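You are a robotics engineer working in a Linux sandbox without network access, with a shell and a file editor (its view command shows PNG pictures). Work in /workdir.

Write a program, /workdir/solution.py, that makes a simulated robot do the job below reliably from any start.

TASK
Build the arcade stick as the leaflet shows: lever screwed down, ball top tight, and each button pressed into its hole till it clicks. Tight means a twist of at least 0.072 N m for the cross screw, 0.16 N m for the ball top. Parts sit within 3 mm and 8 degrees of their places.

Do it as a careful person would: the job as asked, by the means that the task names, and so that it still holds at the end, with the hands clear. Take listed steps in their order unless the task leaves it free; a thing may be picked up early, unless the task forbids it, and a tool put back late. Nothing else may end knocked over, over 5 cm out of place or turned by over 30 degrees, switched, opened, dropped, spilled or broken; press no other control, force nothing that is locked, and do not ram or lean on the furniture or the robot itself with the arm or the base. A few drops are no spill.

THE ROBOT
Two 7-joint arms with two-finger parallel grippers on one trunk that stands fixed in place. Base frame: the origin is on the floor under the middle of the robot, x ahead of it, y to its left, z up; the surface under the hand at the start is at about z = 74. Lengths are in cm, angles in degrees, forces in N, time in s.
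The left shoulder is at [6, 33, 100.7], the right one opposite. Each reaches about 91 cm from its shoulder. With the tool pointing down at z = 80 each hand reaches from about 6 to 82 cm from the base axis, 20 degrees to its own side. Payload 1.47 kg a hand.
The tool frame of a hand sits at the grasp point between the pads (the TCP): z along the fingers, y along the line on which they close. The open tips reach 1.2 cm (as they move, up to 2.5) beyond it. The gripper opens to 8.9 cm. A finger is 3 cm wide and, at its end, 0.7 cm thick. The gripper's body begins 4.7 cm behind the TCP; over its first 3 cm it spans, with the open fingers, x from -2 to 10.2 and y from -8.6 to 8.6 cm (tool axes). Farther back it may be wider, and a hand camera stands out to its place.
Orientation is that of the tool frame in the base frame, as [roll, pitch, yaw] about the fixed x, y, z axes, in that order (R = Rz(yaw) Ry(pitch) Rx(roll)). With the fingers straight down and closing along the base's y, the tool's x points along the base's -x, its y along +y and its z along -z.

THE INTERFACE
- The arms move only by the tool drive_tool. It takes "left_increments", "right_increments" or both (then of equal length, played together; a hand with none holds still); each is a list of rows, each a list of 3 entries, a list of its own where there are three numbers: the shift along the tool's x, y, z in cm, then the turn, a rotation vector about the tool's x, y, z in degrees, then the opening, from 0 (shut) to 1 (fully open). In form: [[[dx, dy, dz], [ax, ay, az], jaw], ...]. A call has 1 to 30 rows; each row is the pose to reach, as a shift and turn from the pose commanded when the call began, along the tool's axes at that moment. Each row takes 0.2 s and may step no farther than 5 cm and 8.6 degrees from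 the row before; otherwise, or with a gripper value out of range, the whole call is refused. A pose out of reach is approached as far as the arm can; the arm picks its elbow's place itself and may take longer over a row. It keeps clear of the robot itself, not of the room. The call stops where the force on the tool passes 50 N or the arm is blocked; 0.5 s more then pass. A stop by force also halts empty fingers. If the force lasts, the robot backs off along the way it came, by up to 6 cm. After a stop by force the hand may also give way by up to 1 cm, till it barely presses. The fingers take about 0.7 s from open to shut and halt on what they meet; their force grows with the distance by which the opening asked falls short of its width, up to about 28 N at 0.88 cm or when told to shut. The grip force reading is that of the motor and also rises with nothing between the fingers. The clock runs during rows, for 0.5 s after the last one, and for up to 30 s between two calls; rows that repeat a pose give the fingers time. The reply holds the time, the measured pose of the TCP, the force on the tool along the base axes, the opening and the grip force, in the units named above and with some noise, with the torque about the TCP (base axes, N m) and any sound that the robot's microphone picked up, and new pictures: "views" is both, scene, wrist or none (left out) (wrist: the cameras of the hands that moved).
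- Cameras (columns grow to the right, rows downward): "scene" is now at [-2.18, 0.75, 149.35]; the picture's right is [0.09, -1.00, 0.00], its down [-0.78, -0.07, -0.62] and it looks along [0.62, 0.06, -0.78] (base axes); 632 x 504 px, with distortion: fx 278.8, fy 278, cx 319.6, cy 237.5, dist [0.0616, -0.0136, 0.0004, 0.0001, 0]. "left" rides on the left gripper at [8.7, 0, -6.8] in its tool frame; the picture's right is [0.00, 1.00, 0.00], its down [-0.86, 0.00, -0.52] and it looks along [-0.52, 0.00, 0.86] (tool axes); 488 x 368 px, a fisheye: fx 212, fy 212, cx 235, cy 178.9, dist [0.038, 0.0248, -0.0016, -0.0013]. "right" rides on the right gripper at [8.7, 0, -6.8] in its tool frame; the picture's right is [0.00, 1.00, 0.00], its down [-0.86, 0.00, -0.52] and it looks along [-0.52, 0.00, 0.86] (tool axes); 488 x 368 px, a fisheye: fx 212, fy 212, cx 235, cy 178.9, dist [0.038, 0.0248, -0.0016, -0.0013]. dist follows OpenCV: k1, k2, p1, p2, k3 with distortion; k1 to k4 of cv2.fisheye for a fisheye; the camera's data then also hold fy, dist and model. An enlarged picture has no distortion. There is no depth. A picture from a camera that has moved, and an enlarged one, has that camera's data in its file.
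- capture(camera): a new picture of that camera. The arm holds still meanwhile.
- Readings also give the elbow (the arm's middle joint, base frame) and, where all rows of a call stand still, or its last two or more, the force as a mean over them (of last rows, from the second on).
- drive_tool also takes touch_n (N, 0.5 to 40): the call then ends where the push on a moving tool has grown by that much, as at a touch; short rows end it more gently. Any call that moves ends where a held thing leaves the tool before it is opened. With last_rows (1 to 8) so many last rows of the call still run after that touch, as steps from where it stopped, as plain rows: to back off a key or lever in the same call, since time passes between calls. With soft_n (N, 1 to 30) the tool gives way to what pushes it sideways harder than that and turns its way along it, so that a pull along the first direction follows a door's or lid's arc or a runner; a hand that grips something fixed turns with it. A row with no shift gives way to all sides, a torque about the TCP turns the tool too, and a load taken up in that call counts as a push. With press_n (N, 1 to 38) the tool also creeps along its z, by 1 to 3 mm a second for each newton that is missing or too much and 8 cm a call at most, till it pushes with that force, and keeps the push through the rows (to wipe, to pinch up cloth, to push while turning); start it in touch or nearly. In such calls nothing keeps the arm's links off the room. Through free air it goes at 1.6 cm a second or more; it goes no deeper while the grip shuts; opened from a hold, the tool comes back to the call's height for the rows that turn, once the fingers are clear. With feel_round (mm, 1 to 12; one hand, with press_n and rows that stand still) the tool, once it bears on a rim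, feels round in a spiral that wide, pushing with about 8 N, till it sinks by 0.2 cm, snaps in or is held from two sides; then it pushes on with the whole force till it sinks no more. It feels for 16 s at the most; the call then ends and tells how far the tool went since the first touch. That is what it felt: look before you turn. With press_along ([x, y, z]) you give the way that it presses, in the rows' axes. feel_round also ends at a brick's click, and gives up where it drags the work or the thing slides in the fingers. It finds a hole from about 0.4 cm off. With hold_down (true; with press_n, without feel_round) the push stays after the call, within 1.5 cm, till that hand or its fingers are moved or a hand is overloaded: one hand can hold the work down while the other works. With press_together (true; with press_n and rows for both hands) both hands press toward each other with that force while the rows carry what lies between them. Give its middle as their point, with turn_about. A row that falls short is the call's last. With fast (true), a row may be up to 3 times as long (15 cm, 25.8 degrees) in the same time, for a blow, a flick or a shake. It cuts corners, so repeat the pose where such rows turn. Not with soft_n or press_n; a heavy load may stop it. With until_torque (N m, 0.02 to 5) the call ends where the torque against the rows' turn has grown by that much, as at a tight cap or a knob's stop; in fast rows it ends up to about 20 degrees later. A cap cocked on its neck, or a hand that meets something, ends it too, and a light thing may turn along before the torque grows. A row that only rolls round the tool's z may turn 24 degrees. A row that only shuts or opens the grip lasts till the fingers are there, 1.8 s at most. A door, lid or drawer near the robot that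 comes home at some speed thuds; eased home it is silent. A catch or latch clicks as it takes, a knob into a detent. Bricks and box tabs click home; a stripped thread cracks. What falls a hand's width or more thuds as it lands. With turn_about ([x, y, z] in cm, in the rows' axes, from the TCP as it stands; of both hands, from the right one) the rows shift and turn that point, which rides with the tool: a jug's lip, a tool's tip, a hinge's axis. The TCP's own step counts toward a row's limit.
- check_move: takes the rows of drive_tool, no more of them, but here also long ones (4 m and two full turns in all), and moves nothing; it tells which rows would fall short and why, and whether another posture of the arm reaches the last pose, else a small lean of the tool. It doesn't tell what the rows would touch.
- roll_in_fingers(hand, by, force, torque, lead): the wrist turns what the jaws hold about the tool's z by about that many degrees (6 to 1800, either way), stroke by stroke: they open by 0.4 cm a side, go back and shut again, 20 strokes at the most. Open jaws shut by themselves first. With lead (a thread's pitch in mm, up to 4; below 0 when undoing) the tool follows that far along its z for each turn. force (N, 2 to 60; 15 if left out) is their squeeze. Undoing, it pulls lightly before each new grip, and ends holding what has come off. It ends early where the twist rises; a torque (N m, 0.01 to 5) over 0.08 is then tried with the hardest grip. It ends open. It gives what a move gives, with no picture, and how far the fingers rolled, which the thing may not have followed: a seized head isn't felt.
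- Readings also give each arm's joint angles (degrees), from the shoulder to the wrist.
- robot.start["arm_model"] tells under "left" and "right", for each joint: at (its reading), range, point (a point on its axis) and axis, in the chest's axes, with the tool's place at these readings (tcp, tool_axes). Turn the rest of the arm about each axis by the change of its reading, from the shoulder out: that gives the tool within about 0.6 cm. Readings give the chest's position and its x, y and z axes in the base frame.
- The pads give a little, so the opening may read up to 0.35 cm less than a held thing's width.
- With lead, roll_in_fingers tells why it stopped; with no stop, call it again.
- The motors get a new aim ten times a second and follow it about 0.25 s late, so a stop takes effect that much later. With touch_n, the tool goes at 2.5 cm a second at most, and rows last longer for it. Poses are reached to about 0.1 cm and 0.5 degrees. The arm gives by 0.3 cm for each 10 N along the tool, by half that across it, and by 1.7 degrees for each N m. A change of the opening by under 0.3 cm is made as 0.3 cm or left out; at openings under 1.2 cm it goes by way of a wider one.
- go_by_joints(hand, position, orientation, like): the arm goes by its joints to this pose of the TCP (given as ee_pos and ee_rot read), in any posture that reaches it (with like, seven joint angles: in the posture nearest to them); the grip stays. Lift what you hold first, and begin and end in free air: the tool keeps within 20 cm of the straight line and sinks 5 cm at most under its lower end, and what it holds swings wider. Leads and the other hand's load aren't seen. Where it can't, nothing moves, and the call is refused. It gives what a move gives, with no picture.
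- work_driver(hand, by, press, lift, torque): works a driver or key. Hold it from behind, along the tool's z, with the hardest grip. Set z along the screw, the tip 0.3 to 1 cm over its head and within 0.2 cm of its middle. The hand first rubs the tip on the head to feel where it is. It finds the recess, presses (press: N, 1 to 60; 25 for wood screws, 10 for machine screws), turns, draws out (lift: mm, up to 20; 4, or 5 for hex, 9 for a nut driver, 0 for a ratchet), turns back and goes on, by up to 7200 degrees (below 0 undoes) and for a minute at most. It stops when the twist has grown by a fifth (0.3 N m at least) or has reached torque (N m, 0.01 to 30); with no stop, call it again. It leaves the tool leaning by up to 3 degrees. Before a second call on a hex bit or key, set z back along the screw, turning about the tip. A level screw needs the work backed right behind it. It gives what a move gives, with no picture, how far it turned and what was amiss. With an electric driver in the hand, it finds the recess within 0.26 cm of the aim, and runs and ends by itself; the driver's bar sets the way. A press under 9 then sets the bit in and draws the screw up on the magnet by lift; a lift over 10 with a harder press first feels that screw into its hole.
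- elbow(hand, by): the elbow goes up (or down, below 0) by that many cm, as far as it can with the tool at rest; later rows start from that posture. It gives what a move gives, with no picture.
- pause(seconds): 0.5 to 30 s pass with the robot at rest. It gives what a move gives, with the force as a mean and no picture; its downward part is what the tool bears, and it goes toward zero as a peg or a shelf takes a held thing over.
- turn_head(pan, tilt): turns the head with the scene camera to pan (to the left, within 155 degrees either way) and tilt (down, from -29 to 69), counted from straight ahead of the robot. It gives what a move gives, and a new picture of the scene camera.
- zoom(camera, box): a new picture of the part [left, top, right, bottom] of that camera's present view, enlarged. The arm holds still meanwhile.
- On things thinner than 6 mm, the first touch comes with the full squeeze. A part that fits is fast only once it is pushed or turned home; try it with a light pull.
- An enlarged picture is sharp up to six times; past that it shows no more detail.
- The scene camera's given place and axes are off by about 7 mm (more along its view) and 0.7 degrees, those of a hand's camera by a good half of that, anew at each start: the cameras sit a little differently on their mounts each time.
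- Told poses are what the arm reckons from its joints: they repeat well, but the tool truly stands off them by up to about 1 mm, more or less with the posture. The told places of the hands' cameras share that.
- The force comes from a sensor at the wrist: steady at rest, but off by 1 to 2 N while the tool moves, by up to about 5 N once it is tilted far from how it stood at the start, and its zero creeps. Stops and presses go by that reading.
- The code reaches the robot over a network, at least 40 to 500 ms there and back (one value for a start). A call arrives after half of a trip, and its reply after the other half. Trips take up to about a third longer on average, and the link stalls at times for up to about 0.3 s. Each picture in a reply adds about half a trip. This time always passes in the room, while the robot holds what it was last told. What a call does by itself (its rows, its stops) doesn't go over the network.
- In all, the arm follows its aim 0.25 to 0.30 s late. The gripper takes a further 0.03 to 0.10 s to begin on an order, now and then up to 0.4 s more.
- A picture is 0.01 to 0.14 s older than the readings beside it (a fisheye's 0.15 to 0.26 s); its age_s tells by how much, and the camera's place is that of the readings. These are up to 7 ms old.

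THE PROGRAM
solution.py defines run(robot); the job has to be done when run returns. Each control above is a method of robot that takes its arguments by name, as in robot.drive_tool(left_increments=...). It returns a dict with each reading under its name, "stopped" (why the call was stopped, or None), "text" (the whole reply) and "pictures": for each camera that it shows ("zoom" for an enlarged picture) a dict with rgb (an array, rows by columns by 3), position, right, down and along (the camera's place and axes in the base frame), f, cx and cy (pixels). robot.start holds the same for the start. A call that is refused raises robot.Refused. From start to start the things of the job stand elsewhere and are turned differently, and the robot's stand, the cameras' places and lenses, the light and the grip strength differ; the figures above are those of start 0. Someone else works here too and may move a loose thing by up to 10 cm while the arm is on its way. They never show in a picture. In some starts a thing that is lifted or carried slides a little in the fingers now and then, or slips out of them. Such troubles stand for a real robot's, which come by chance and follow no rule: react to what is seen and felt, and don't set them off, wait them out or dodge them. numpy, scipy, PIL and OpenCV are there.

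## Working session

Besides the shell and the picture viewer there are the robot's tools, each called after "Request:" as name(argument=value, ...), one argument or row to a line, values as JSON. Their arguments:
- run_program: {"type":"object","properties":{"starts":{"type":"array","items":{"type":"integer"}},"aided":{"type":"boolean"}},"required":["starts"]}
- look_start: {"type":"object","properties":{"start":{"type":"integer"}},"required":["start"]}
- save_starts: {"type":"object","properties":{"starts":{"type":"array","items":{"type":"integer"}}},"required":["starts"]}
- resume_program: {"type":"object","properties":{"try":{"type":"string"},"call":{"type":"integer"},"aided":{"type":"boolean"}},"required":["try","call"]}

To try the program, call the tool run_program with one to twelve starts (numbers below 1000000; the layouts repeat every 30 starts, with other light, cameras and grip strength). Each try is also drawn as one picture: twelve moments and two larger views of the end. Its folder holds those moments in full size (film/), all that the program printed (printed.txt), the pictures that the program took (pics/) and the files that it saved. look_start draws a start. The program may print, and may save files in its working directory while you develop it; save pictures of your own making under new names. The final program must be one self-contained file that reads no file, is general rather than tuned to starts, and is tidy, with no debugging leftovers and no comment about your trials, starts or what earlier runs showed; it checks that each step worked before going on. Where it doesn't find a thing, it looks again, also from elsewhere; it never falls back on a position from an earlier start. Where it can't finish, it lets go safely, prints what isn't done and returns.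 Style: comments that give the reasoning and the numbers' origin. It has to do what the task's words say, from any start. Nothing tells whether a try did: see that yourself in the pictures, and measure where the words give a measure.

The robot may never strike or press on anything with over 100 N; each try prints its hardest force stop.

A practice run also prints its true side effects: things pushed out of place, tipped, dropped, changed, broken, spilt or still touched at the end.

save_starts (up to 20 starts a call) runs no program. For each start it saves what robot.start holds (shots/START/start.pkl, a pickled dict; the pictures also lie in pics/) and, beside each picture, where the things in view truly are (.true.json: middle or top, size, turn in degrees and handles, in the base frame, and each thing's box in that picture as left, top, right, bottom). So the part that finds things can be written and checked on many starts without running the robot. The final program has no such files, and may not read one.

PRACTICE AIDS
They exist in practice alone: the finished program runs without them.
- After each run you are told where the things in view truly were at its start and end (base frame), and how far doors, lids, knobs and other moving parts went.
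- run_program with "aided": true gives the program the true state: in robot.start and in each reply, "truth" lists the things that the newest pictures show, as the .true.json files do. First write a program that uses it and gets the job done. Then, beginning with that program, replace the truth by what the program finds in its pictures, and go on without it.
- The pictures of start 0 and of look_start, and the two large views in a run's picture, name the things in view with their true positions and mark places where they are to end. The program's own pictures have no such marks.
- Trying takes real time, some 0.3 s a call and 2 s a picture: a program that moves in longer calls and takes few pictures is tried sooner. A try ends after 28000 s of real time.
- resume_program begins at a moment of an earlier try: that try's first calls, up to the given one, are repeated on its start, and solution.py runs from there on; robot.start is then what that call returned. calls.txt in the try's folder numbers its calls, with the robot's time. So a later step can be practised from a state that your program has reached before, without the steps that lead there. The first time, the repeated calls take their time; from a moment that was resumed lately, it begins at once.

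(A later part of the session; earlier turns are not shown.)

```bash
cd /workdir/dev; cat p6_handling.py
```

```text
# ---------------------------------------------------------------- taking, carrying and setting down

class Grip:
    """A way to take a part: its `point` comes to lie at `hold` in the tool frame.

    The fingers come down from `rise` above, `opening` apart, and should then read `width`. The tool
    may have any of `facings` (counted from the part's x, each at its cost) and of `leans`. For a `low`
    part the fingertips have to stand on what it lies on.
    """

    def __init__(self, point, hold, opening, width, facings, leans=(0,), rise=4.0, costs=0.0, low=False):
        self.point, self.hold = np.array(point, float), np.array(hold, float)
        self.opening, self.width, self.facings, self.leans = opening, width, facings, leans
        self.rise, self.costs, self.low = rise, costs, low

    def poses(self, origin, axes, lean):
        tools = np.array([tool_axes(bearing(axes[:, 1]) - 90 + facing, lean) for facing in self.facings])
        return origin + axes @ self.point - tools @ self.hold, tools


ALL_ROUND = range(0, 360, 15)
FAR_LEANS = (0, 15, 30, 45, 60)     # each 15 degrees add about 5 cm of reach
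# Round parts are held near the pads' lowest corner, so that a leaning hand still brings them far down.
RIM_HOLD = (-0.6, 0, 1.7)
# A screw is held by its head in that very corner, where its shank can swing clear of the pads.
HEAD_HOLD = (-1.12, 0, 2.09)


def button_grip(name, leans):
    flange = 2 * BUTTON_HOLES[name][1] + 0.3
    return Grip(2.62 * UP, RIM_HOLD, flange + 1.3, flange, ALL_ROUND, leans)


# The grips by which things can be put into their places ...
FITTING_GRIPS = {
    'lever': Grip(2.35 * UP, tip_reach(PLATE_WIDTH) * UP, 5.8, PLATE_WIDTH, (90, 270), rise=6.5),
    'driver': Grip(19.6 * UP, (0, 0, 0), 6.2, DRIVER_SIDE, (90, 270), rise=8.5),
    'washer': Grip(-0.1 * UP, RIM_HOLD, 5.0, 3.7, ALL_ROUND, (0, 10, 20, 30)),
    'ball': Grip((0, 0, 0), 1.5 * UP, 5.0, 3.36, ALL_ROUND, rise=4.5),
    **{name: Grip(0.15 * UP, HEAD_HOLD, 2.2, 0.88, (0,), low=True) for name in SCREWS},
    **{name: button_grip(name, (0, 10, 20, 30, 40)) for name in BUTTON_HOLES}}
# ... and the freer ones by which they can be fetched to where those are possible.
ASKEW = np.arange(-45, 46, 15)
MOVING_GRIPS = {
    'lever': Grip(5.6 * UP, (-0.4, 0, 1.8), 2.6, 0.9, ALL_ROUND, FAR_LEANS),
    'washer': FITTING_GRIPS['washer'],
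    'ball': Grip((0, 0, 0), (-0.2, 0, 1.9), 5.0, 3.36, ALL_ROUND, FAR_LEANS, rise=4.5),
    **{name: Grip(0.15 * UP, HEAD_HOLD, 2.4, 0.88, np.r_[ASKEW, ASKEW + 180], FAR_LEANS,
                  costs=np.tile(np.abs(ASKEW) / 30, 2), low=True) for name in SCREWS},
    **{name: button_grip(name, FAR_LEANS) for name in BUTTON_HOLES}}
# A button that has rolled up against something can only be taken by its ends.
END_TO_END = Grip(BUTTON_HEIGHT / 2 * UP, (-0.8, 0, 1.7), 4.4, BUTTON_HEIGHT, (90, 270), (-20, *FAR_LEANS))


def turning_grip(name, tilt):
    """A grip across the plane in which a part is tilted, so that leaning the hand turns the part up."""
    if name == 'ball':
        point, width = 0, FITTING_GRIPS[name].width
    elif name in SCREWS:
        point, width = -1.2, 0.47       # by the shank
    elif tilt == 180:
        point, width = 0.85, 2 * BUTTON_HOLES[name][1] - 0.05     # by the body, above the flange
    else:
        point, width = 2.62, FITTING_GRIPS[name].width
    # Beyond these leans the camera or the wrist comes down on the table.
    return Grip(point * UP, (0, 0, 2.2 if name in SCREWS else 1.9), width + 1.6, width, (0, 180), range(-40, 61, 5))


def grip_for(bench, name, grips):
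    """The grip from this table, unless the part lies so that it needs another."""
    grip, (origin, axes) = grips[name], bench.pose(name)
    tilt = KINDS[name].nearest_rest(axes)
    if name != 'ball' and tilt not in (0, 80):
        return turning_grip(name, tilt)
    height = (origin + axes @ grip.point - bench.floor(origin))[2]
    if (name == 'washer' or name in BUTTON_HOLES) and height < 0.9:
        return Grip(grip.point, (tip_reach(grip.width) - height) * UP, grip.opening, grip.width, ALL_ROUND, low=True)
    return grip


def merits(hand, positions, tools, width, rise, load=NOTHING, skip=()):
    """How good each of these working poses is, with the way down to it; minus infinity if it can't be had."""
    # The fingertips may be meant to touch down, so the pose itself is judged 0.45 higher.
    clear = np.minimum(hand.rate(positions + 0.45 * UP, tools, width, skip=skip),
                       hand.rate(positions + rise * UP, tools, width, load, skip) - 0.5)
    away = (positions - hand.arm.shoulder)[:, :2]
    outward = (unit(away) * unit(tools[:, :2, 0])).sum(1)
    stretch = np.maximum(np.linalg.norm(away, axis=1) - 55, 0)
    # Leaning outward by over 20 degrees takes the wrist through its straight posture, where it may flip.
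    flip = np.maximum((unit(away) * tools[:, :2, 2]).sum(1) - 0.35, 0)
    flat = np.maximum(tools[:, 2, 2] + 0.7, 0)      # beyond 45 degrees the wrist comes low
    return np.where(clear > 0.3, np.minimum(clear, 1.5) + 0.3 * outward - 0.02 * stretch - 3 * flip - 5 * flat, -np.inf)


class Targets:
    """Poses at any of which a part may be let go, coming down from `rise` above; each may have a bonus."""

    def __init__(self, origins, axes, rise, bonus=0.0):
        self.origins, self.axes, self.rise, self.bonus = np.broadcast_to(origins, (len(axes), 3)), axes, rise, bonus

    def merits(self, hand, held):
        return self.bonus + merits(hand, *held.tool_poses(self.origins, self.axes), held.grip.opening, self.rise,
                                   held.spheres(), [held.name])

    def approach(self, hand):
        """Carries the held part over the best of the poses, and returns that."""
        merit = self.merits(hand, hand.held)
        for k in np.argsort(-merit)[:12]:
            if merit[k] > -np.inf and hand.travel(*hand.held.tool_poses(self.origins[k] + self.rise * UP, self.axes[k])):
                return self.origins[k], self.axes[k]
        raise Failed(f'the {hand.held.name} cannot be carried to its place')


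def best_way(bench, name, grip, targets):
    """The grip with the hand, lean and facing by which a part is best taken to a target; None if there is none."""
    origin, axes = bench.pose(name)
    best, way = -np.inf, None
    for hand in bench.hands:
        for lean in grip.leans:
            positions, tools = grip.poses(origin, axes, lean)
            taking = merits(hand, positions, tools, grip.opening, grip.rise, skip=[name]) - grip.costs - abs(lean) / 40
            for place, tool in bench.gripped:       # if the part is still here, that way has not worked
                taking -= (level_gap(place, origin) < 3) * np.exp(-np.linalg.norm(turn_of(tool.T @ tools), axis=1) / 30)
            # From opposite sides a tilted part is turned in opposite ways; otherwise all facings carry alike.
            for k in np.argsort(-taking)[:2 if len(taking) == 2 else 1]:
                if taking[k] > -np.inf:
                    held = Held(name, grip, (origin - positions[k]) @ tools[k], tools[k].T @ axes, 0)
                    merit = taking[k] + targets.merits(hand, held).max()
                    if merit > best:
                        best, way = merit, (grip, hand, lean, k)
    return way


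def close_on(bench, name, grip, hand, lean, k):
    """Looks at a thing once more, comes down round it and shuts the fingers on it."""
    def pose(rise):
        positions, tools = grip.poses(*bench.pose(name), lean)
        return positions[k] + rise * UP, tools[k]

    bench.gripped.append(pose(0))
    from_above = bench.in_sight(hand.camera.eyes(*pose(grip.rise))[None], name)[0]
    if not from_above and bench.peer(hand, name):
        bench.sight(hand, name)
    hand.opening = grip.opening
    hand.go(*pose(grip.rise))
    if from_above:
        bench.sight(hand, name, focus=pose(-2)[0] if name == 'case' else None)
    hand.move(*pose(grip.rise - 0.5))
    # Heights are known to 0.1, so for a low part the fingers go on till they touch.
    position, tool = pose(-0.15 if grip.low else 0)
    hand.lower(position, tool, slowly=0.5 if grip.low else 0.1, touch_n=3 if grip.low else 5)
    if hand.position[2] - position[2] > 0.45:
        raise Failed(f'the fingers met something on the way down to the {name}')
    if abs(hand.set_opening(0) - grip.width) > 0.33:
        hand.set_opening(grip.opening)
        raise Failed(f'the fingers did not get hold of the {name}')


def take(bench, name, grip, hand, lean, k):
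    close_on(bench, name, grip, hand, lean, k)
    origin, axes = bench.pose(name)
    tilt = KINDS[name].nearest_rest(axes)
    if name in BUTTON_HOLES and tilt == 0:      # the pads set a cocked button straight
        straight = tipped(bearing(axes[:, 1]) - 90, 0)
        origin, axes = origin + (axes - straight) @ grip.point, straight
    origin, axes = hand.to_tool(origin), hand.axes.T @ axes
    origin[1] -= (origin + axes @ grip.point)[1]        # the fingers have centred it
    hand.held = Held(name, grip, origin, axes, tilt)
    bench.forget(name)
    if hand.shift(grip.rise * UP, step=0.5, touch_n=15) or abs(hand.width - grip.width) > 0.4:
        let_go(hand, grip.rise)
        raise Failed(f'the {name} did not come up with the hand')
    return hand


def let_go(hand, rise):
    """Opens just enough to free the part, and goes straight up."""
    hand.part_with()
    hand.set_opening(hand.width + 0.9)
    hand.shift(rise * UP, step=1.0)


def resting_places(bench, name, user, tilt, drop=0.0):
    """Targets for a part at this tilt, `drop` above free spots of the table where the hand `user` can take it upright."""
    kind = KINDS[name]
    spots = np.array([(x, y, TABLE + drop) for x in range(36, 67, 3) for y in range(-36, 37, 3)], float)
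    # The taller a thing is, the more room the hand needs beside it.
    free = np.min([block.level_distance(spots) - 0.3 * (block.top - TABLE) for block in bench.room.blocks([name])], 0)
    reach = np.linalg.norm((spots - user.arm.shoulder)[:, :2], axis=1)
    bonus = np.where((free > kind.size + 1) & (reach > 33) & (reach < 62), np.minimum(free - kind.size, 7) / 3, -np.inf)
    bonus -= 0.02 * np.abs(reach - 50)
    origins, axes, bonuses = [], [], []
    for _ in range(8):
        spot, outward = spots[bonus.argmax()], bearing(spots[bonus.argmax()] - user.arm.shoulder)
        # A screw is taken facing its head, and the wrist can't face the shoulder.
        for yaw in range(-120, 121, 30) if name in SCREWS else range(0, 360, 30):
            for column, value in zip((origins, axes, bonuses), (*kind.resting(spot, outward + yaw, tilt), bonus.max())):
                column.append(value)
        bonus[np.linalg.norm(spots - spot, axis=1) < 8] = -np.inf
    return Targets(np.array(origins), np.array(axes), 4.0, np.array(bonuses))


def set_down(bench, hand, targets):
    held = hand.held
    origin, axes = targets.approach(hand)
    position, tool = held.tool_poses(origin - 0.3 * UP, axes)
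    hand.lower(position, tool, slowly=1.6 if held.name in SCREWS else 1.0, touch_n=3)
    if hand.position[2] - position[2] > 1.7:
        hand.shift(targets.rise * UP)
        raise Failed(f'the spot for the {held.name} is not free')
    let_go(hand, held.grip.rise)
    bench.put(held.name, origin, axes)


def carry_over(bench, name, grip, targets):
    """Takes a part to one of these resting places. False if there is no way."""
    way = best_way(bench, name, grip, targets)
    if way:
        set_down(bench, take(bench, name, *way), targets)
        if name != 'ball' and tilt_of(bench.pose(name)[1]) > 30:     # on its side it may have rolled
            bench.inspect(name, bench.middle(name), span=2.0)
    return way is not None


def shunt(bench, name, user):
    """Moves a part, as it lies, to a free spot within the upright reach of the hand `user`."""
    tilt = KINDS[name].nearest_rest(bench.pose(name)[1])
    grips, targets = [grip_for(bench, name, MOVING_GRIPS)], resting_places(bench, name, user, tilt)
    if name in BUTTON_HOLES and tilt == 85:
        grips.append(END_TO_END)
    if not any(carry_over(bench, name, grip, targets) for grip in grips):
        raise Failed(f'neither hand can get at the {name}')


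def turn_over(bench, name, user, goal):
    """Sets a part down at the tilt `goal`, which may differ from its own by 100 degrees. False if there is no way."""
    origin, axes = bench.pose(name)
    tilt = KINDS[name].nearest_rest(axes)
    # Held by its shank, a screw is too thin to be set right down by a leaning hand.
    targets = resting_places(bench, name, user, goal, drop=1.2 if name in SCREWS else 0)
    # Standing on an end, it can be tipped in any direction.
    for yaw in bearing(origin - user.arm.shoulder) + np.array([0, 40, -40, 80, -80]) if tilt % 180 == 0 else [bearing(axes[:, 2])]:
        bench.put(name, origin, tipped(yaw, tilt_of(axes)))
        if carry_over(bench, name, turning_grip(name, tilt), targets):
            return True
    return False


def fetch(bench, name, targets):
    """Takes a part by its fitting grip, first turning it up or moving it if need be. Returns the hand."""
    user, needed = bench.nearer_hand(targets.origins[0]), next(iter(KINDS[name].rests), 0)
    for _ in range(7):
        if name != 'ball' or bench.circle_ball():
            tilt = KINDS[name].nearest_rest(bench.pose(name)[1])
            if tilt == needed:
                way = best_way(bench, name, grip_for(bench, name, FITTING_GRIPS), targets)
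                if way:
                    return take(bench, name, *way)
            elif turn_over(bench, name, user, needed if tilt - needed <= 100 else 85):
                continue
        if name not in MOVING_GRIPS:
            break
        shunt(bench, name, user)
    raise Failed(f'the {name} cannot be taken so that it reaches its place')


# ---------------------------------------------------------------- putting one thing into another

class WouldNotGoIn(Failed):
    """A part met something at every try."""


class Mating:
    """How a part goes in: its leading point `tip` is taken `depth` past the mouth, and is in from `enough` on.

    The mouth is looked at with the tip `up` above it and `back` from the camera, clear of the line of sight.
    The way down ends at a push of `force`.
    """

    def __init__(self, tip, depth, enough, up, back, yaws=ALL_ROUND, force=4):
        self.tip, self.depth, self.enough, self.force = tip * UP, depth, enough, force
        self.up, self.back, self.yaws = up, back, yaws

    def targets(self, mouth, axes):
        return Targets(mouth - self.depth * UP - self.tip, turn(np.outer(self.yaws, UP)) @ axes, self.depth + 2.5)


# Where to try after a miss, along and across the fingers: the cameras are least sure along them.
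NUDGES = 0.1 * np.array([(0, 0), (0, 0), (1, 0), (-1, 0), (0, 0.8), (0, -0.8), (2, 0), (-2, 0),
                         (1, 1), (-1, -1), (1, -1), (-1, 1)])


def line_up(bench, hand, mating, mouth, aim):
    """Looks at the held part and at the mouth. Returns the tool's pose that puts the tip into the mouth."""
    held, (point, axes) = hand.held, mouth()
    _, target = mating.targets(point, axes).approach(hand)
    yaw = target @ axes.T
    bench.sight_held(hand)
    position, tool = held.tool_poses(point - mating.tip, target)
    if not hand.travel(position + mating.up * UP - mating.back * heading(bearing(tool[:, 0])), tool):
        hand.go(position + 2.5 * UP, tool)
    point, axes = aim()
    return held.tool_poses(point - mating.tip, yaw @ axes)


def insert(bench, hand, mating, mouth, aim):
    """Lowers the held part into place. mouth() gives the mouth's pose as it is known, aim() after a new look."""
    for nudge in NUDGES:
        position, tool = line_up(bench, hand, mating, mouth, aim)
        position = position + nudge @ [heading(bearing(tool[:, 0]) + a) for a in (0, 90)]
        hand.move(position + max(hand.position[2] - position[2], 0.6) * UP, tool)
        hand.move(position + 0.45 * UP, tool, step=0.7)
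        hand.lower(position - mating.depth * UP, tool, slowly=mating.depth + 0.33, touch_n=mating.force)
        if position[2] - hand.position[2] > mating.enough:
            return
        hand.move(at_height(hand.position, position[2] + 2.5))
    raise WouldNotGoIn(f'the {hand.held.name} would not go in')
```

```bash
cd /workdir/dev; cat p5_bench.py
```

```text
# ---------------------------------------------------------------- what lies where

# Where each part's frame ends up, in the case's frame.
SEATS = {'lever': SQUARE_HOLE - 3.0 * UP, 'washer': SQUARE_HOLE + 0.9 * UP, 'ball': SQUARE_HOLE + 5.1 * UP,
         **{name: hole + 0.25 * UP for name, hole in zip(SCREWS, SCREW_HOLES)},
         **{name: hole - FLANGE_BOTTOM * UP for name, (hole, _) in BUTTON_HOLES.items()}}
# How far above that it may be seen once it has dropped in. Loose screws stand 0.5 high.
PLAY = {'lever': 0.25, 'washer': 0.3, 'ball': 0.3, **dict.fromkeys(SCREWS, 0.9), **dict.fromkeys(BUTTON_HOLES, 0.5)}

# Where the hands' cameras go to look the table over (y is mirrored for the right one). The second
# set sees into what the tall things hide from the first.
SCANS = (((42, 42), (68, 42), (68, 14), (42, 14)), ((36, 28), (54, 54), (77, 32), (71, 3), (55, 26)))
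SCAN_HEIGHT = 114

LEAST_SCORE = 0.14      # of a sighting in a wide view; the grey button on the grey table gets about 0.2
LEAST_SHARE = 0.35      # of an outline in a close view; an outline in the wrong place gets under 0.3


def least_share(name):
    """The buttons and the ball have clear outlines, but are so alike that each half fits the others."""
    return 0.55 if name in BUTTON_HOLES or name == 'ball' else LEAST_SHARE


class Held:
    """A part in a hand: its pose in the tool frame, the Grip that it was taken by, and the tilt at which it lay."""

    def __init__(self, name, grip, origin, axes, tilt):
        self.name, self.grip, self.origin, self.axes, self.tilt = name, grip, origin, axes, tilt
        self.as_taken = origin, axes

    def spheres(self):
        spheres = KINDS[self.name].spheres
        return np.c_[self.origin + spheres[:, :3] @ self.axes.T, spheres[:, 3]]

    def pose(self, hand):
        return hand.to_base(self.origin), hand.axes @ self.axes

    def tool_poses(self, origins, axes):
        """The poses of the tool that bring the part to these poses."""
        tools = axes @ self.axes.T
        return origins - tools @ self.origin, tools


class Bench:
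    """What is known of the things on the table, and the looking that keeps it up to date."""

    def __init__(self, robot):
        self.robot, self.room, self.poses = robot, Room(), {}
        self.placed = []        # the parts that sit in the case, and so move with it
        self.missed = []        # (name, place) of sightings that a close look did not bear out
        self.gripped = []       # the pose of the tool at each try to take something
        self.surveys = 0
        self.hands = self.left, self.right = [Hand(robot, name, self.room) for name in ('left', 'right')]
        for hand, partner in (self.hands, self.hands[::-1]):
            hand.camera, hand.partner = Camera(robot, hand.name, hand), partner
        self.head = Camera(robot, 'scene')

    def put(self, name, origin, axes):
        self.poses[name], self.room[name] = (origin, axes), KINDS[name].blocks(origin, axes)
        for part in self.placed if name == 'case' else ():
            self.put(part, *self.seat(part))

    def forget(self, name):
        self.poses.pop(name, None)
        self.room.pop(name, None)

    def pose(self, name):
        if name not in self.poses:
            raise Failed(f'the {name} is nowhere to be seen')
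        return self.poses[name]

    def middle(self, name):
        origin, axes = self.pose(name)
        return origin + axes @ KINDS[name].middle

    def seat(self, name):
        origin, axes = self.pose('case')
        return origin + axes @ SEATS[name], axes

    def floor(self, place):
        """The point on which a thing would lie at this place: on the table, the case, the rack or the lever's plate."""
        under = [self.room[name][0] for name in ('case', 'rack', 'block', 'lever') if name in self.room]
        return at_height(place, max([TABLE] + [block.top for block in under if block.level_distance(place) < 0]))

    def nearer_hand(self, point):
        return self.left if point[1] > 0 else self.right

    # ---- close looks

    def in_sight(self, eyes, name):
        """Which of these camera places have a free line of sight to a thing."""
        point = self.middle(name) + 0.5 * UP
        line = point + np.linspace(0.05, 1, 24)[:, None, None] * (eyes - point)
        return self.room.distance(line, skip=[name]).min(0) > 0.3

    def peer(self, hand, name, away_from=None, heights=(7, 11, 16, 22), leans=(25, 10, 40, 55),
             facings=(0, -40, 40, -80, 80, -120, 120)):
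        """Takes a hand's camera to a close, free view of a thing, if asked a different one than before."""
        point = self.middle(name)
        outward = bearing(point - hand.arm.shoulder)
        options = [(height, tool_axes(outward + facing, lean)) for height in heights for lean in leans for facing in facings]
        tools = np.array([tool for _, tool in options])
        positions = point + np.outer([height for height, _ in options], UP) - 2 * tools[:, :, 2]
        eyes, hand.opening = hand.camera.eyes(positions, tools), hand.opening if hand.held else FULL_OPEN
        good = (hand.rate(positions, tools, hand.opening) > 2) & self.in_sight(eyes, name)
        if away_from is not None:
            good &= np.linalg.norm((eyes - away_from)[:, :2], axis=1) > 6
        return any(hand.travel(positions[k], tools[k]) for k in np.flatnonzero(good)[:4])

    def sight(self, hand, name, span=1.0, focus=None):
        """Measures a thing, or its part round `focus`, from where the hand is. It may lie up to `span` off."""
        kind, (origin, axes) = KINDS[name], self.pose(name)
        solid = case_solid(self.placed) if name == 'case' else kind.solid
        view = hand.camera.look(self.middle(name) if focus is None else focus, min(kind.size, 8) + span + 0.6)
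        view.floor = self.floor(origin)[2] - 0.1 if name in BUTTON_HOLES else 0
        turnable = kind.period or name in BUTTON_HOLES and kind.nearest_rest(axes) == 85
        turns = np.arange(-4 - 2 * span, 5 + 2 * span) * 2 if turnable else (0,)
        grain = float(np.clip(kind.size / 25, 0.04, 0.12))
        _, origin, axes = search(view, solid, [(origin, turn(a * UP) @ axes) for a in turns], span, grain)
        origin, axes, share = settle([view], solid, origin, axes, np.diag([0.15, 0.15, 0.05]),
                                     [2 * UP] if turnable else [], (2.5 * grain, 1.2 * grain, 0.6 * grain))
        if share < least_share(name):
            self.missed.append((name, self.middle(name)))
            raise Failed(f'the {name} is not where it was')
        self.put(name, origin, axes)
        return view

    def circle_ball(self):
        """Looks for the ball's hole from low down, on three sides. False if it can't be told how the ball lies."""
        hand, looks = self.nearer_hand(self.middle('ball')), []
        for side in (-120, 0, 120):
            if self.peer(hand, 'ball', heights=(4, 7), leans=(-35, -20, 0), facings=side + np.array([0, -20, 20])):
                looks.append((self.sight(hand, 'ball', span=2), self.middle('ball')))
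        if looks:
            self.put('ball', self.middle('ball'), ball_axes(looks))
        return len(looks) == 3 or tilt_of(self.pose('ball')[1]) > 0

    def sight_held(self, hand):
        """Measures how a part sits in the fingers; it may have slid down, or turned between the pads."""
        held, kind = hand.held, KINDS[hand.held.name]
        origin, axes = held.pose(hand)
        along, across, down = hand.axes.T

        def look(point, radius):
            view = hand.camera.look(origin + axes @ point, radius)
            view.load = NOTHING
            return view

        def swung(tilts):
            return [(origin + (axes - turned) @ held.grip.point, turned) for turned in turn(np.outer(tilts, across)) @ axes]

        if held.name == 'driver':
            # The cross on its top tells how far it has slid, and then the bit how it leans.
            views, grain = [look(17.5 * UP, 8), look(UP, 2.4)], 0.05
            origin = driver_by_cross(views[0], origin, axes, across)
            _, origin, axes = search(views[1], driver_solid(DRIVER_CHIN, DRIVER_BIT), swung(np.arange(-4, 4.01, 0.1)),
                                     0.24, 0.03, np.array([across, UP]))
            solid, turns = driver_solid(DRIVER_CROSS, DRIVER_SIDES, DRIVER_CHIN, DRIVER_BIT), [across, 0.5 * along]
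        else:
            views, grain = [look(kind.centre, kind.size + 0.7)], float(np.clip(kind.size / 40, 0.025, 0.08))
            solid, turns = kind.solid, [] if held.name == 'ball' else [3 * across, 0.7 * along]
            _, origin, axes = search(views[0], solid, swung(range(-21, 22, 3) if turns else [0]), 16 * grain, grain,
                                     np.array([across / 8, UP]))
        origin, axes, share = settle(views, solid, origin, axes, [0.12 * along, 0.05 * across, 0.08 * down], turns,
                                     (2.5 * grain, 1.5 * grain, grain), held.grip.point)
        if share < LEAST_SHARE:
            raise Failed(f'the {held.name} does not sit in the fingers as it should')
        held.origin, held.axes = hand.to_tool(origin), hand.axes.T @ axes

    def seen_seated(self, hand, name):
        """Whether a part is seen in its seat, from where the hand is."""
        kind, (seat, axes), play = KINDS[name], self.seat(name), PLAY[name]
        view = hand.camera.look(seat + kind.middle + play / 2 * UP, kind.size + play / 2 + 0.6)
        view.floor = seat[2] if name in SCREWS else CASE_TOP - 0.1
        grain = float(np.clip(kind.size / 40, 0.025, 0.08))
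        _, origin, _ = search(view, kind.solid, [(seat + play / 2 * UP, axes)], play / 2 + 0.15, grain,
                              np.array([hand.axes[:, 1] / 5, UP]))
        origin, _, share = settle([view], kind.solid, origin, axes, np.diag([0.05, 0.05, 0.15]), [], (2 * grain, grain))
        return share > least_share(name) and level_gap(origin, seat) < 0.3 and origin[2] - seat[2] < play

    def confirm(self, hand, name, looked_at=True):
        """Checks that a part sits in its seat, if need be from a second side. If so it now belongs to the case."""
        self.put(name, *self.seat(name))
        seated = looked_at and self.seen_seated(hand, name)
        if not seated and self.peer(hand, name, hand.camera.eyes(hand.position, hand.axes), leans=(0, 10, 25, 40)):
            with contextlib.suppress(Failed):       # the last hole to be filled leaves little to see of the case
                self.sight(hand, 'case', focus=self.seat('lever')[0] + 8 * self.pose('case')[1][:, 0] + 3 * UP)
            seated = self.seen_seated(hand, name)
        if seated:
            self.placed.append(name)
        else:
            self.forget(name)
        return seated

    def likely_poses(self, name, place):
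        """The ways in which a part may lie at a place. A button may also stand, or be cocked, in a hole there."""
        kind, floor = KINDS[name], self.floor(place)
        poses = [kind.resting(floor, yaw, tilt) for tilt in ((0,) if name == 'ball' else kind.rests)
                 for yaw in (range(0, 360, 6) if tilt % 180 or name == 'lever' else (0,))]
        if name == 'ball' and level_gap(place, self.seat(name)[0]) < 1.5:
            return [(self.seat(name)[0] + height * UP, np.eye(3)) for height in (0, 0.3, 0.6, 0.9)]
        if name == 'washer':
            poses.append((at_height(place, WASHER_TOP), np.eye(3)))
        for other in BUTTON_HOLES if name in BUTTON_HOLES else ():
            mouth = at_height(self.seat(other)[0], CASE_TOP)
            if other not in self.placed and level_gap(mouth, place) < 2.5:
                poses += [(mouth - depth * axes[:, 2], axes) for depth in (0.4, 1.0, 1.7, 2.3)
                          for axes in [np.eye(3)] + [tipped(yaw, 12) for yaw in range(0, 360, 45)]]
        return poses

    def inspect(self, name, place, span=1.2):
        """Looks from two sides for a part within `span` of a place, however it may lie. Returns whether it is there."""
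        self.forget(name)
        kind, hand, poses, views = KINDS[name], self.nearer_hand(place), self.likely_poses(name, place), []
        floor = self.floor(place)[2]
        self.put(name, *poses[0])
        while len(views) < 2 and self.peer(hand, name, views[0].eye if views else None):
            views.append(hand.camera.look(poses[0][0] + poses[0][1] @ kind.centre, kind.size + span))
            views[-1].floor = floor - 0.1
        self.forget(name)
        if not views:
            return False

        def merit(matches):     # at a wrong height, the views disagree about the place
            return np.mean([score for score, _, _ in matches]) - 0.15 * min(level_gap(matches[0][1], matches[-1][1]), 1)

        best = max(zip(*(screw_matches(view, poses) if name in SCREWS else trials(view, kind.solid, poses, span, 0.08)
                         for view in views)), key=merit)
        score, origin, axes = max(best, key=lambda match: match[0])
        if name in SCREWS:
            origin, axes, _ = settle(views, SCREW, origin, axes, np.diag([0.08, 0.08, 0.04]), [3 * UP], (0.1, 0.06, 0.03))
            there = score > 0.76        # a screw matches by 0.9, the edges of other things by 0.7 at most
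        else:
            cocked = name in BUTTON_HOLES and origin[2] < floor - 0.2
            turns = 5 * LEVEL if cocked else [3 * UP] if kind.period or kind.nearest_rest(axes) == 85 else []
            origin, axes, _ = settle(views, kind.solid, origin, axes, np.diag([0.2, 0.2, 0.3 if cocked else 0.05]),
                                     turns, (0.3, 0.15, 0.08), kind.middle)
            # Each posture of the arm has its own small error, so each view is judged by itself.
            alone = [settle([view], kind.solid, search(view, kind.solid, [(origin, axes)], 0.3, 0.05)[1], axes,
                            0.08 * np.eye(3), [], (0.12, 0.06)) for view in views]
            there = all(share > least_share(name) for _, _, share in alone)
        # It must not be a neighbour that was taken for it.
        if there and self.room.distance(origin + axes @ kind.middle + 0.1 * UP, skip=['case', 'rack', 'lever']) > 0.1:
            self.put(name, origin, axes)
        return name in self.poses

    # ---- looking the whole table over

    def scan(self, places):
        """Wide views from above, by hand."""
        views = {hand: [] for hand in self.hands}
        for hand in self.hands:
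            hand.opening = hand.opening if hand.held else FULL_OPEN
            for x, y in places:
                eye = np.array([x, y * hand.arm.side, SCAN_HEIGHT])
                tool = tool_axes(bearing(eye - hand.arm.shoulder), 15)
                if hand.travel(eye - tool @ hand.camera.mount[0], tool):
                    views[hand].append(hand.camera.look(at_height(eye, TABLE), 20))
        return views

    def find(self, name, views, skip=()):
        """Takes the best sighting of a thing. Each time that a close look missed it there halves a place's score."""
        found = [(score / 2 ** sum(name == other and level_gap(origin, place) < 1.5 for other, place in self.missed), origin, axes)
                 for score, origin, axes in sightings(views, KINDS[name], self.room.blocks(skip)) if score > LEAST_SCORE]
        if found:
            self.put(name, *max(found, key=lambda item: item[0])[1:])

    def survey(self):
        """Finds anew all that is neither in the case nor in a hand."""
        if not self.surveys:
            # Till the tall things are found, all is taken to be as high as the driver, and the leaflet behind.
            self.room['unknown'] = [Block((50, 0), 97, 60, 160), Block((100, 0), 101, 40, 160)]
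        for hand in self.hands:
            hand.rest()
        overviews = [self.head.look(np.array(point), radius)
                     for point, radius in (((60.0, 30, 85), 38), ((60.0, -30, 85), 38), ((88.0, 3, 86), 45))]
        by_hand = self.scan(SCANS[self.surveys % 2])
        views = sum(by_hand.values(), [])
        in_hand = [hand.held.name for hand in self.hands if hand.held]
        # The red button and the ball are alike in colour and size, and what is lost may have fallen over.
        doubtful = ['red', 'ball'] + [name for name in KINDS if self.surveys and name not in self.poses]
        doubtful += [name for name, _ in self.missed] + [name for name, (_, axes) in self.poses.items() if tilt_of(axes) > 30]
        for name in KINDS:
            if name not in self.placed:
                self.forget(name)
        self.room.pop('unknown', None)
        self.find('case', views, skip=self.placed)
        if 'leaflet' not in self.room:
            self.room['leaflet'] = leaflet_blocks(*find_leaflet(overviews[2], views))
        if 'driver' not in in_hand:
            self.find('driver', overviews[:2], skip=list(self.room))
            # The head camera may be 3 cm off.
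            self.room['driver'] = [Block(self.middle('driver'), DRIVER_TIP + DRIVER_LENGTH, radius=6)]
        for hand in self.hands:
            if not hand.camera.error.any():
                self.put('case', *calibrate(hand, *self.pose('case'), by_hand[hand]))
        self.surveys += 1
        if 'driver' not in in_hand:
            self.find_driver(views)
        for more in (True, False):
            self.find_parts(views, in_hand, doubtful)
            if more and any(name not in self.poses and name not in in_hand for name in KINDS):
                views = views + sum(self.scan(SCANS[self.surveys % 2]).values(), [])
            else:
                break

    def find_driver(self, views):
        """Measures the driver from close by. Its square top leaves two ways for the block under it to lie."""
        hand = self.nearer_hand(self.middle('driver'))
        if not self.peer(hand, 'driver'):
            raise Failed('the driver cannot be looked at')
        self.sight(hand, 'driver', span=4)
        origin, axes = self.pose('driver')

        def score(turned):
            pose = at_height(origin, TABLE), turned
            return sum(search(view, KINDS['block'].solid, [pose], 0.5, 0.1)[0] for view in views
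                       if view.shows(view.project(origin)))

        axes = max((axes, turn(90 * UP) @ axes), key=score)
        self.put('driver', origin, axes)
        self.put('block', at_height(origin, TABLE), axes)

    def find_parts(self, views, in_hand, doubtful):
        missing = [name for name in KINDS if name not in (*self.poses, *in_hand)]
        # Large things come first, since each thing that is found is ruled out for the rest.
        for name in missing:
            if name not in SCREWS:
                self.find(name, views, skip=['rack'] if name == 'washer' else [])
        if 'rack' in self.poses and 'washer' in self.poses and 'washer' not in self.placed:
            origin, axes = self.poses['rack']
            if (self.middle('washer') - origin) @ axes[:, 0] > 0:
                self.put('rack', origin, turn(180 * UP) @ axes)
        if 'ball' in missing:
            self.forget('ball')     # it may have taken the red button's place
        for name in missing:
            if KINDS[name].rests and (name in doubtful or name not in self.poses):
                self.hunt(name, views)

    def hunt(self, name, views):
        """Looks closely at the places where a part may be, the likeliest first, till it is found."""
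        self.forget(name)
        kind, seat = KINDS[name], self.seat(name)[0]
        left_at = [hand.left_at[name] for hand in self.hands if name in hand.left_at]
        if name != 'ball' and any(level_gap(place, seat) < 2.5 for place in left_at):
            if self.confirm(self.nearer_hand(seat), name, looked_at=False):
                return
        others = self.room.blocks(['rack'] if name == 'washer' else [])
        upright = [] if name in SCREWS else [origin for score, origin, _ in sightings(views, kind, others) if score > LEAST_SCORE]
        on_case = [place for place in specks(views, kind, self.room.blocks(['case']), CASE_TOP, left_at)
                   if self.floor(place)[2] > TABLE] if left_at else []
        on_table, tried = specks(views, kind, others, TABLE, left_at), []
        for places, most, span in ((upright, 2, 1.2), (on_table, 5, 1.2), (left_at, 2, 3.0), (on_case, 4, 1.5)):
            last = len(tried) + most
            for place in places:
                if len(tried) < last and (places is left_at or all(level_gap(place, other) > 1.3 for other in tried)):
                    tried.append(place)
                    if self.inspect(name, place, span):
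                        return
```

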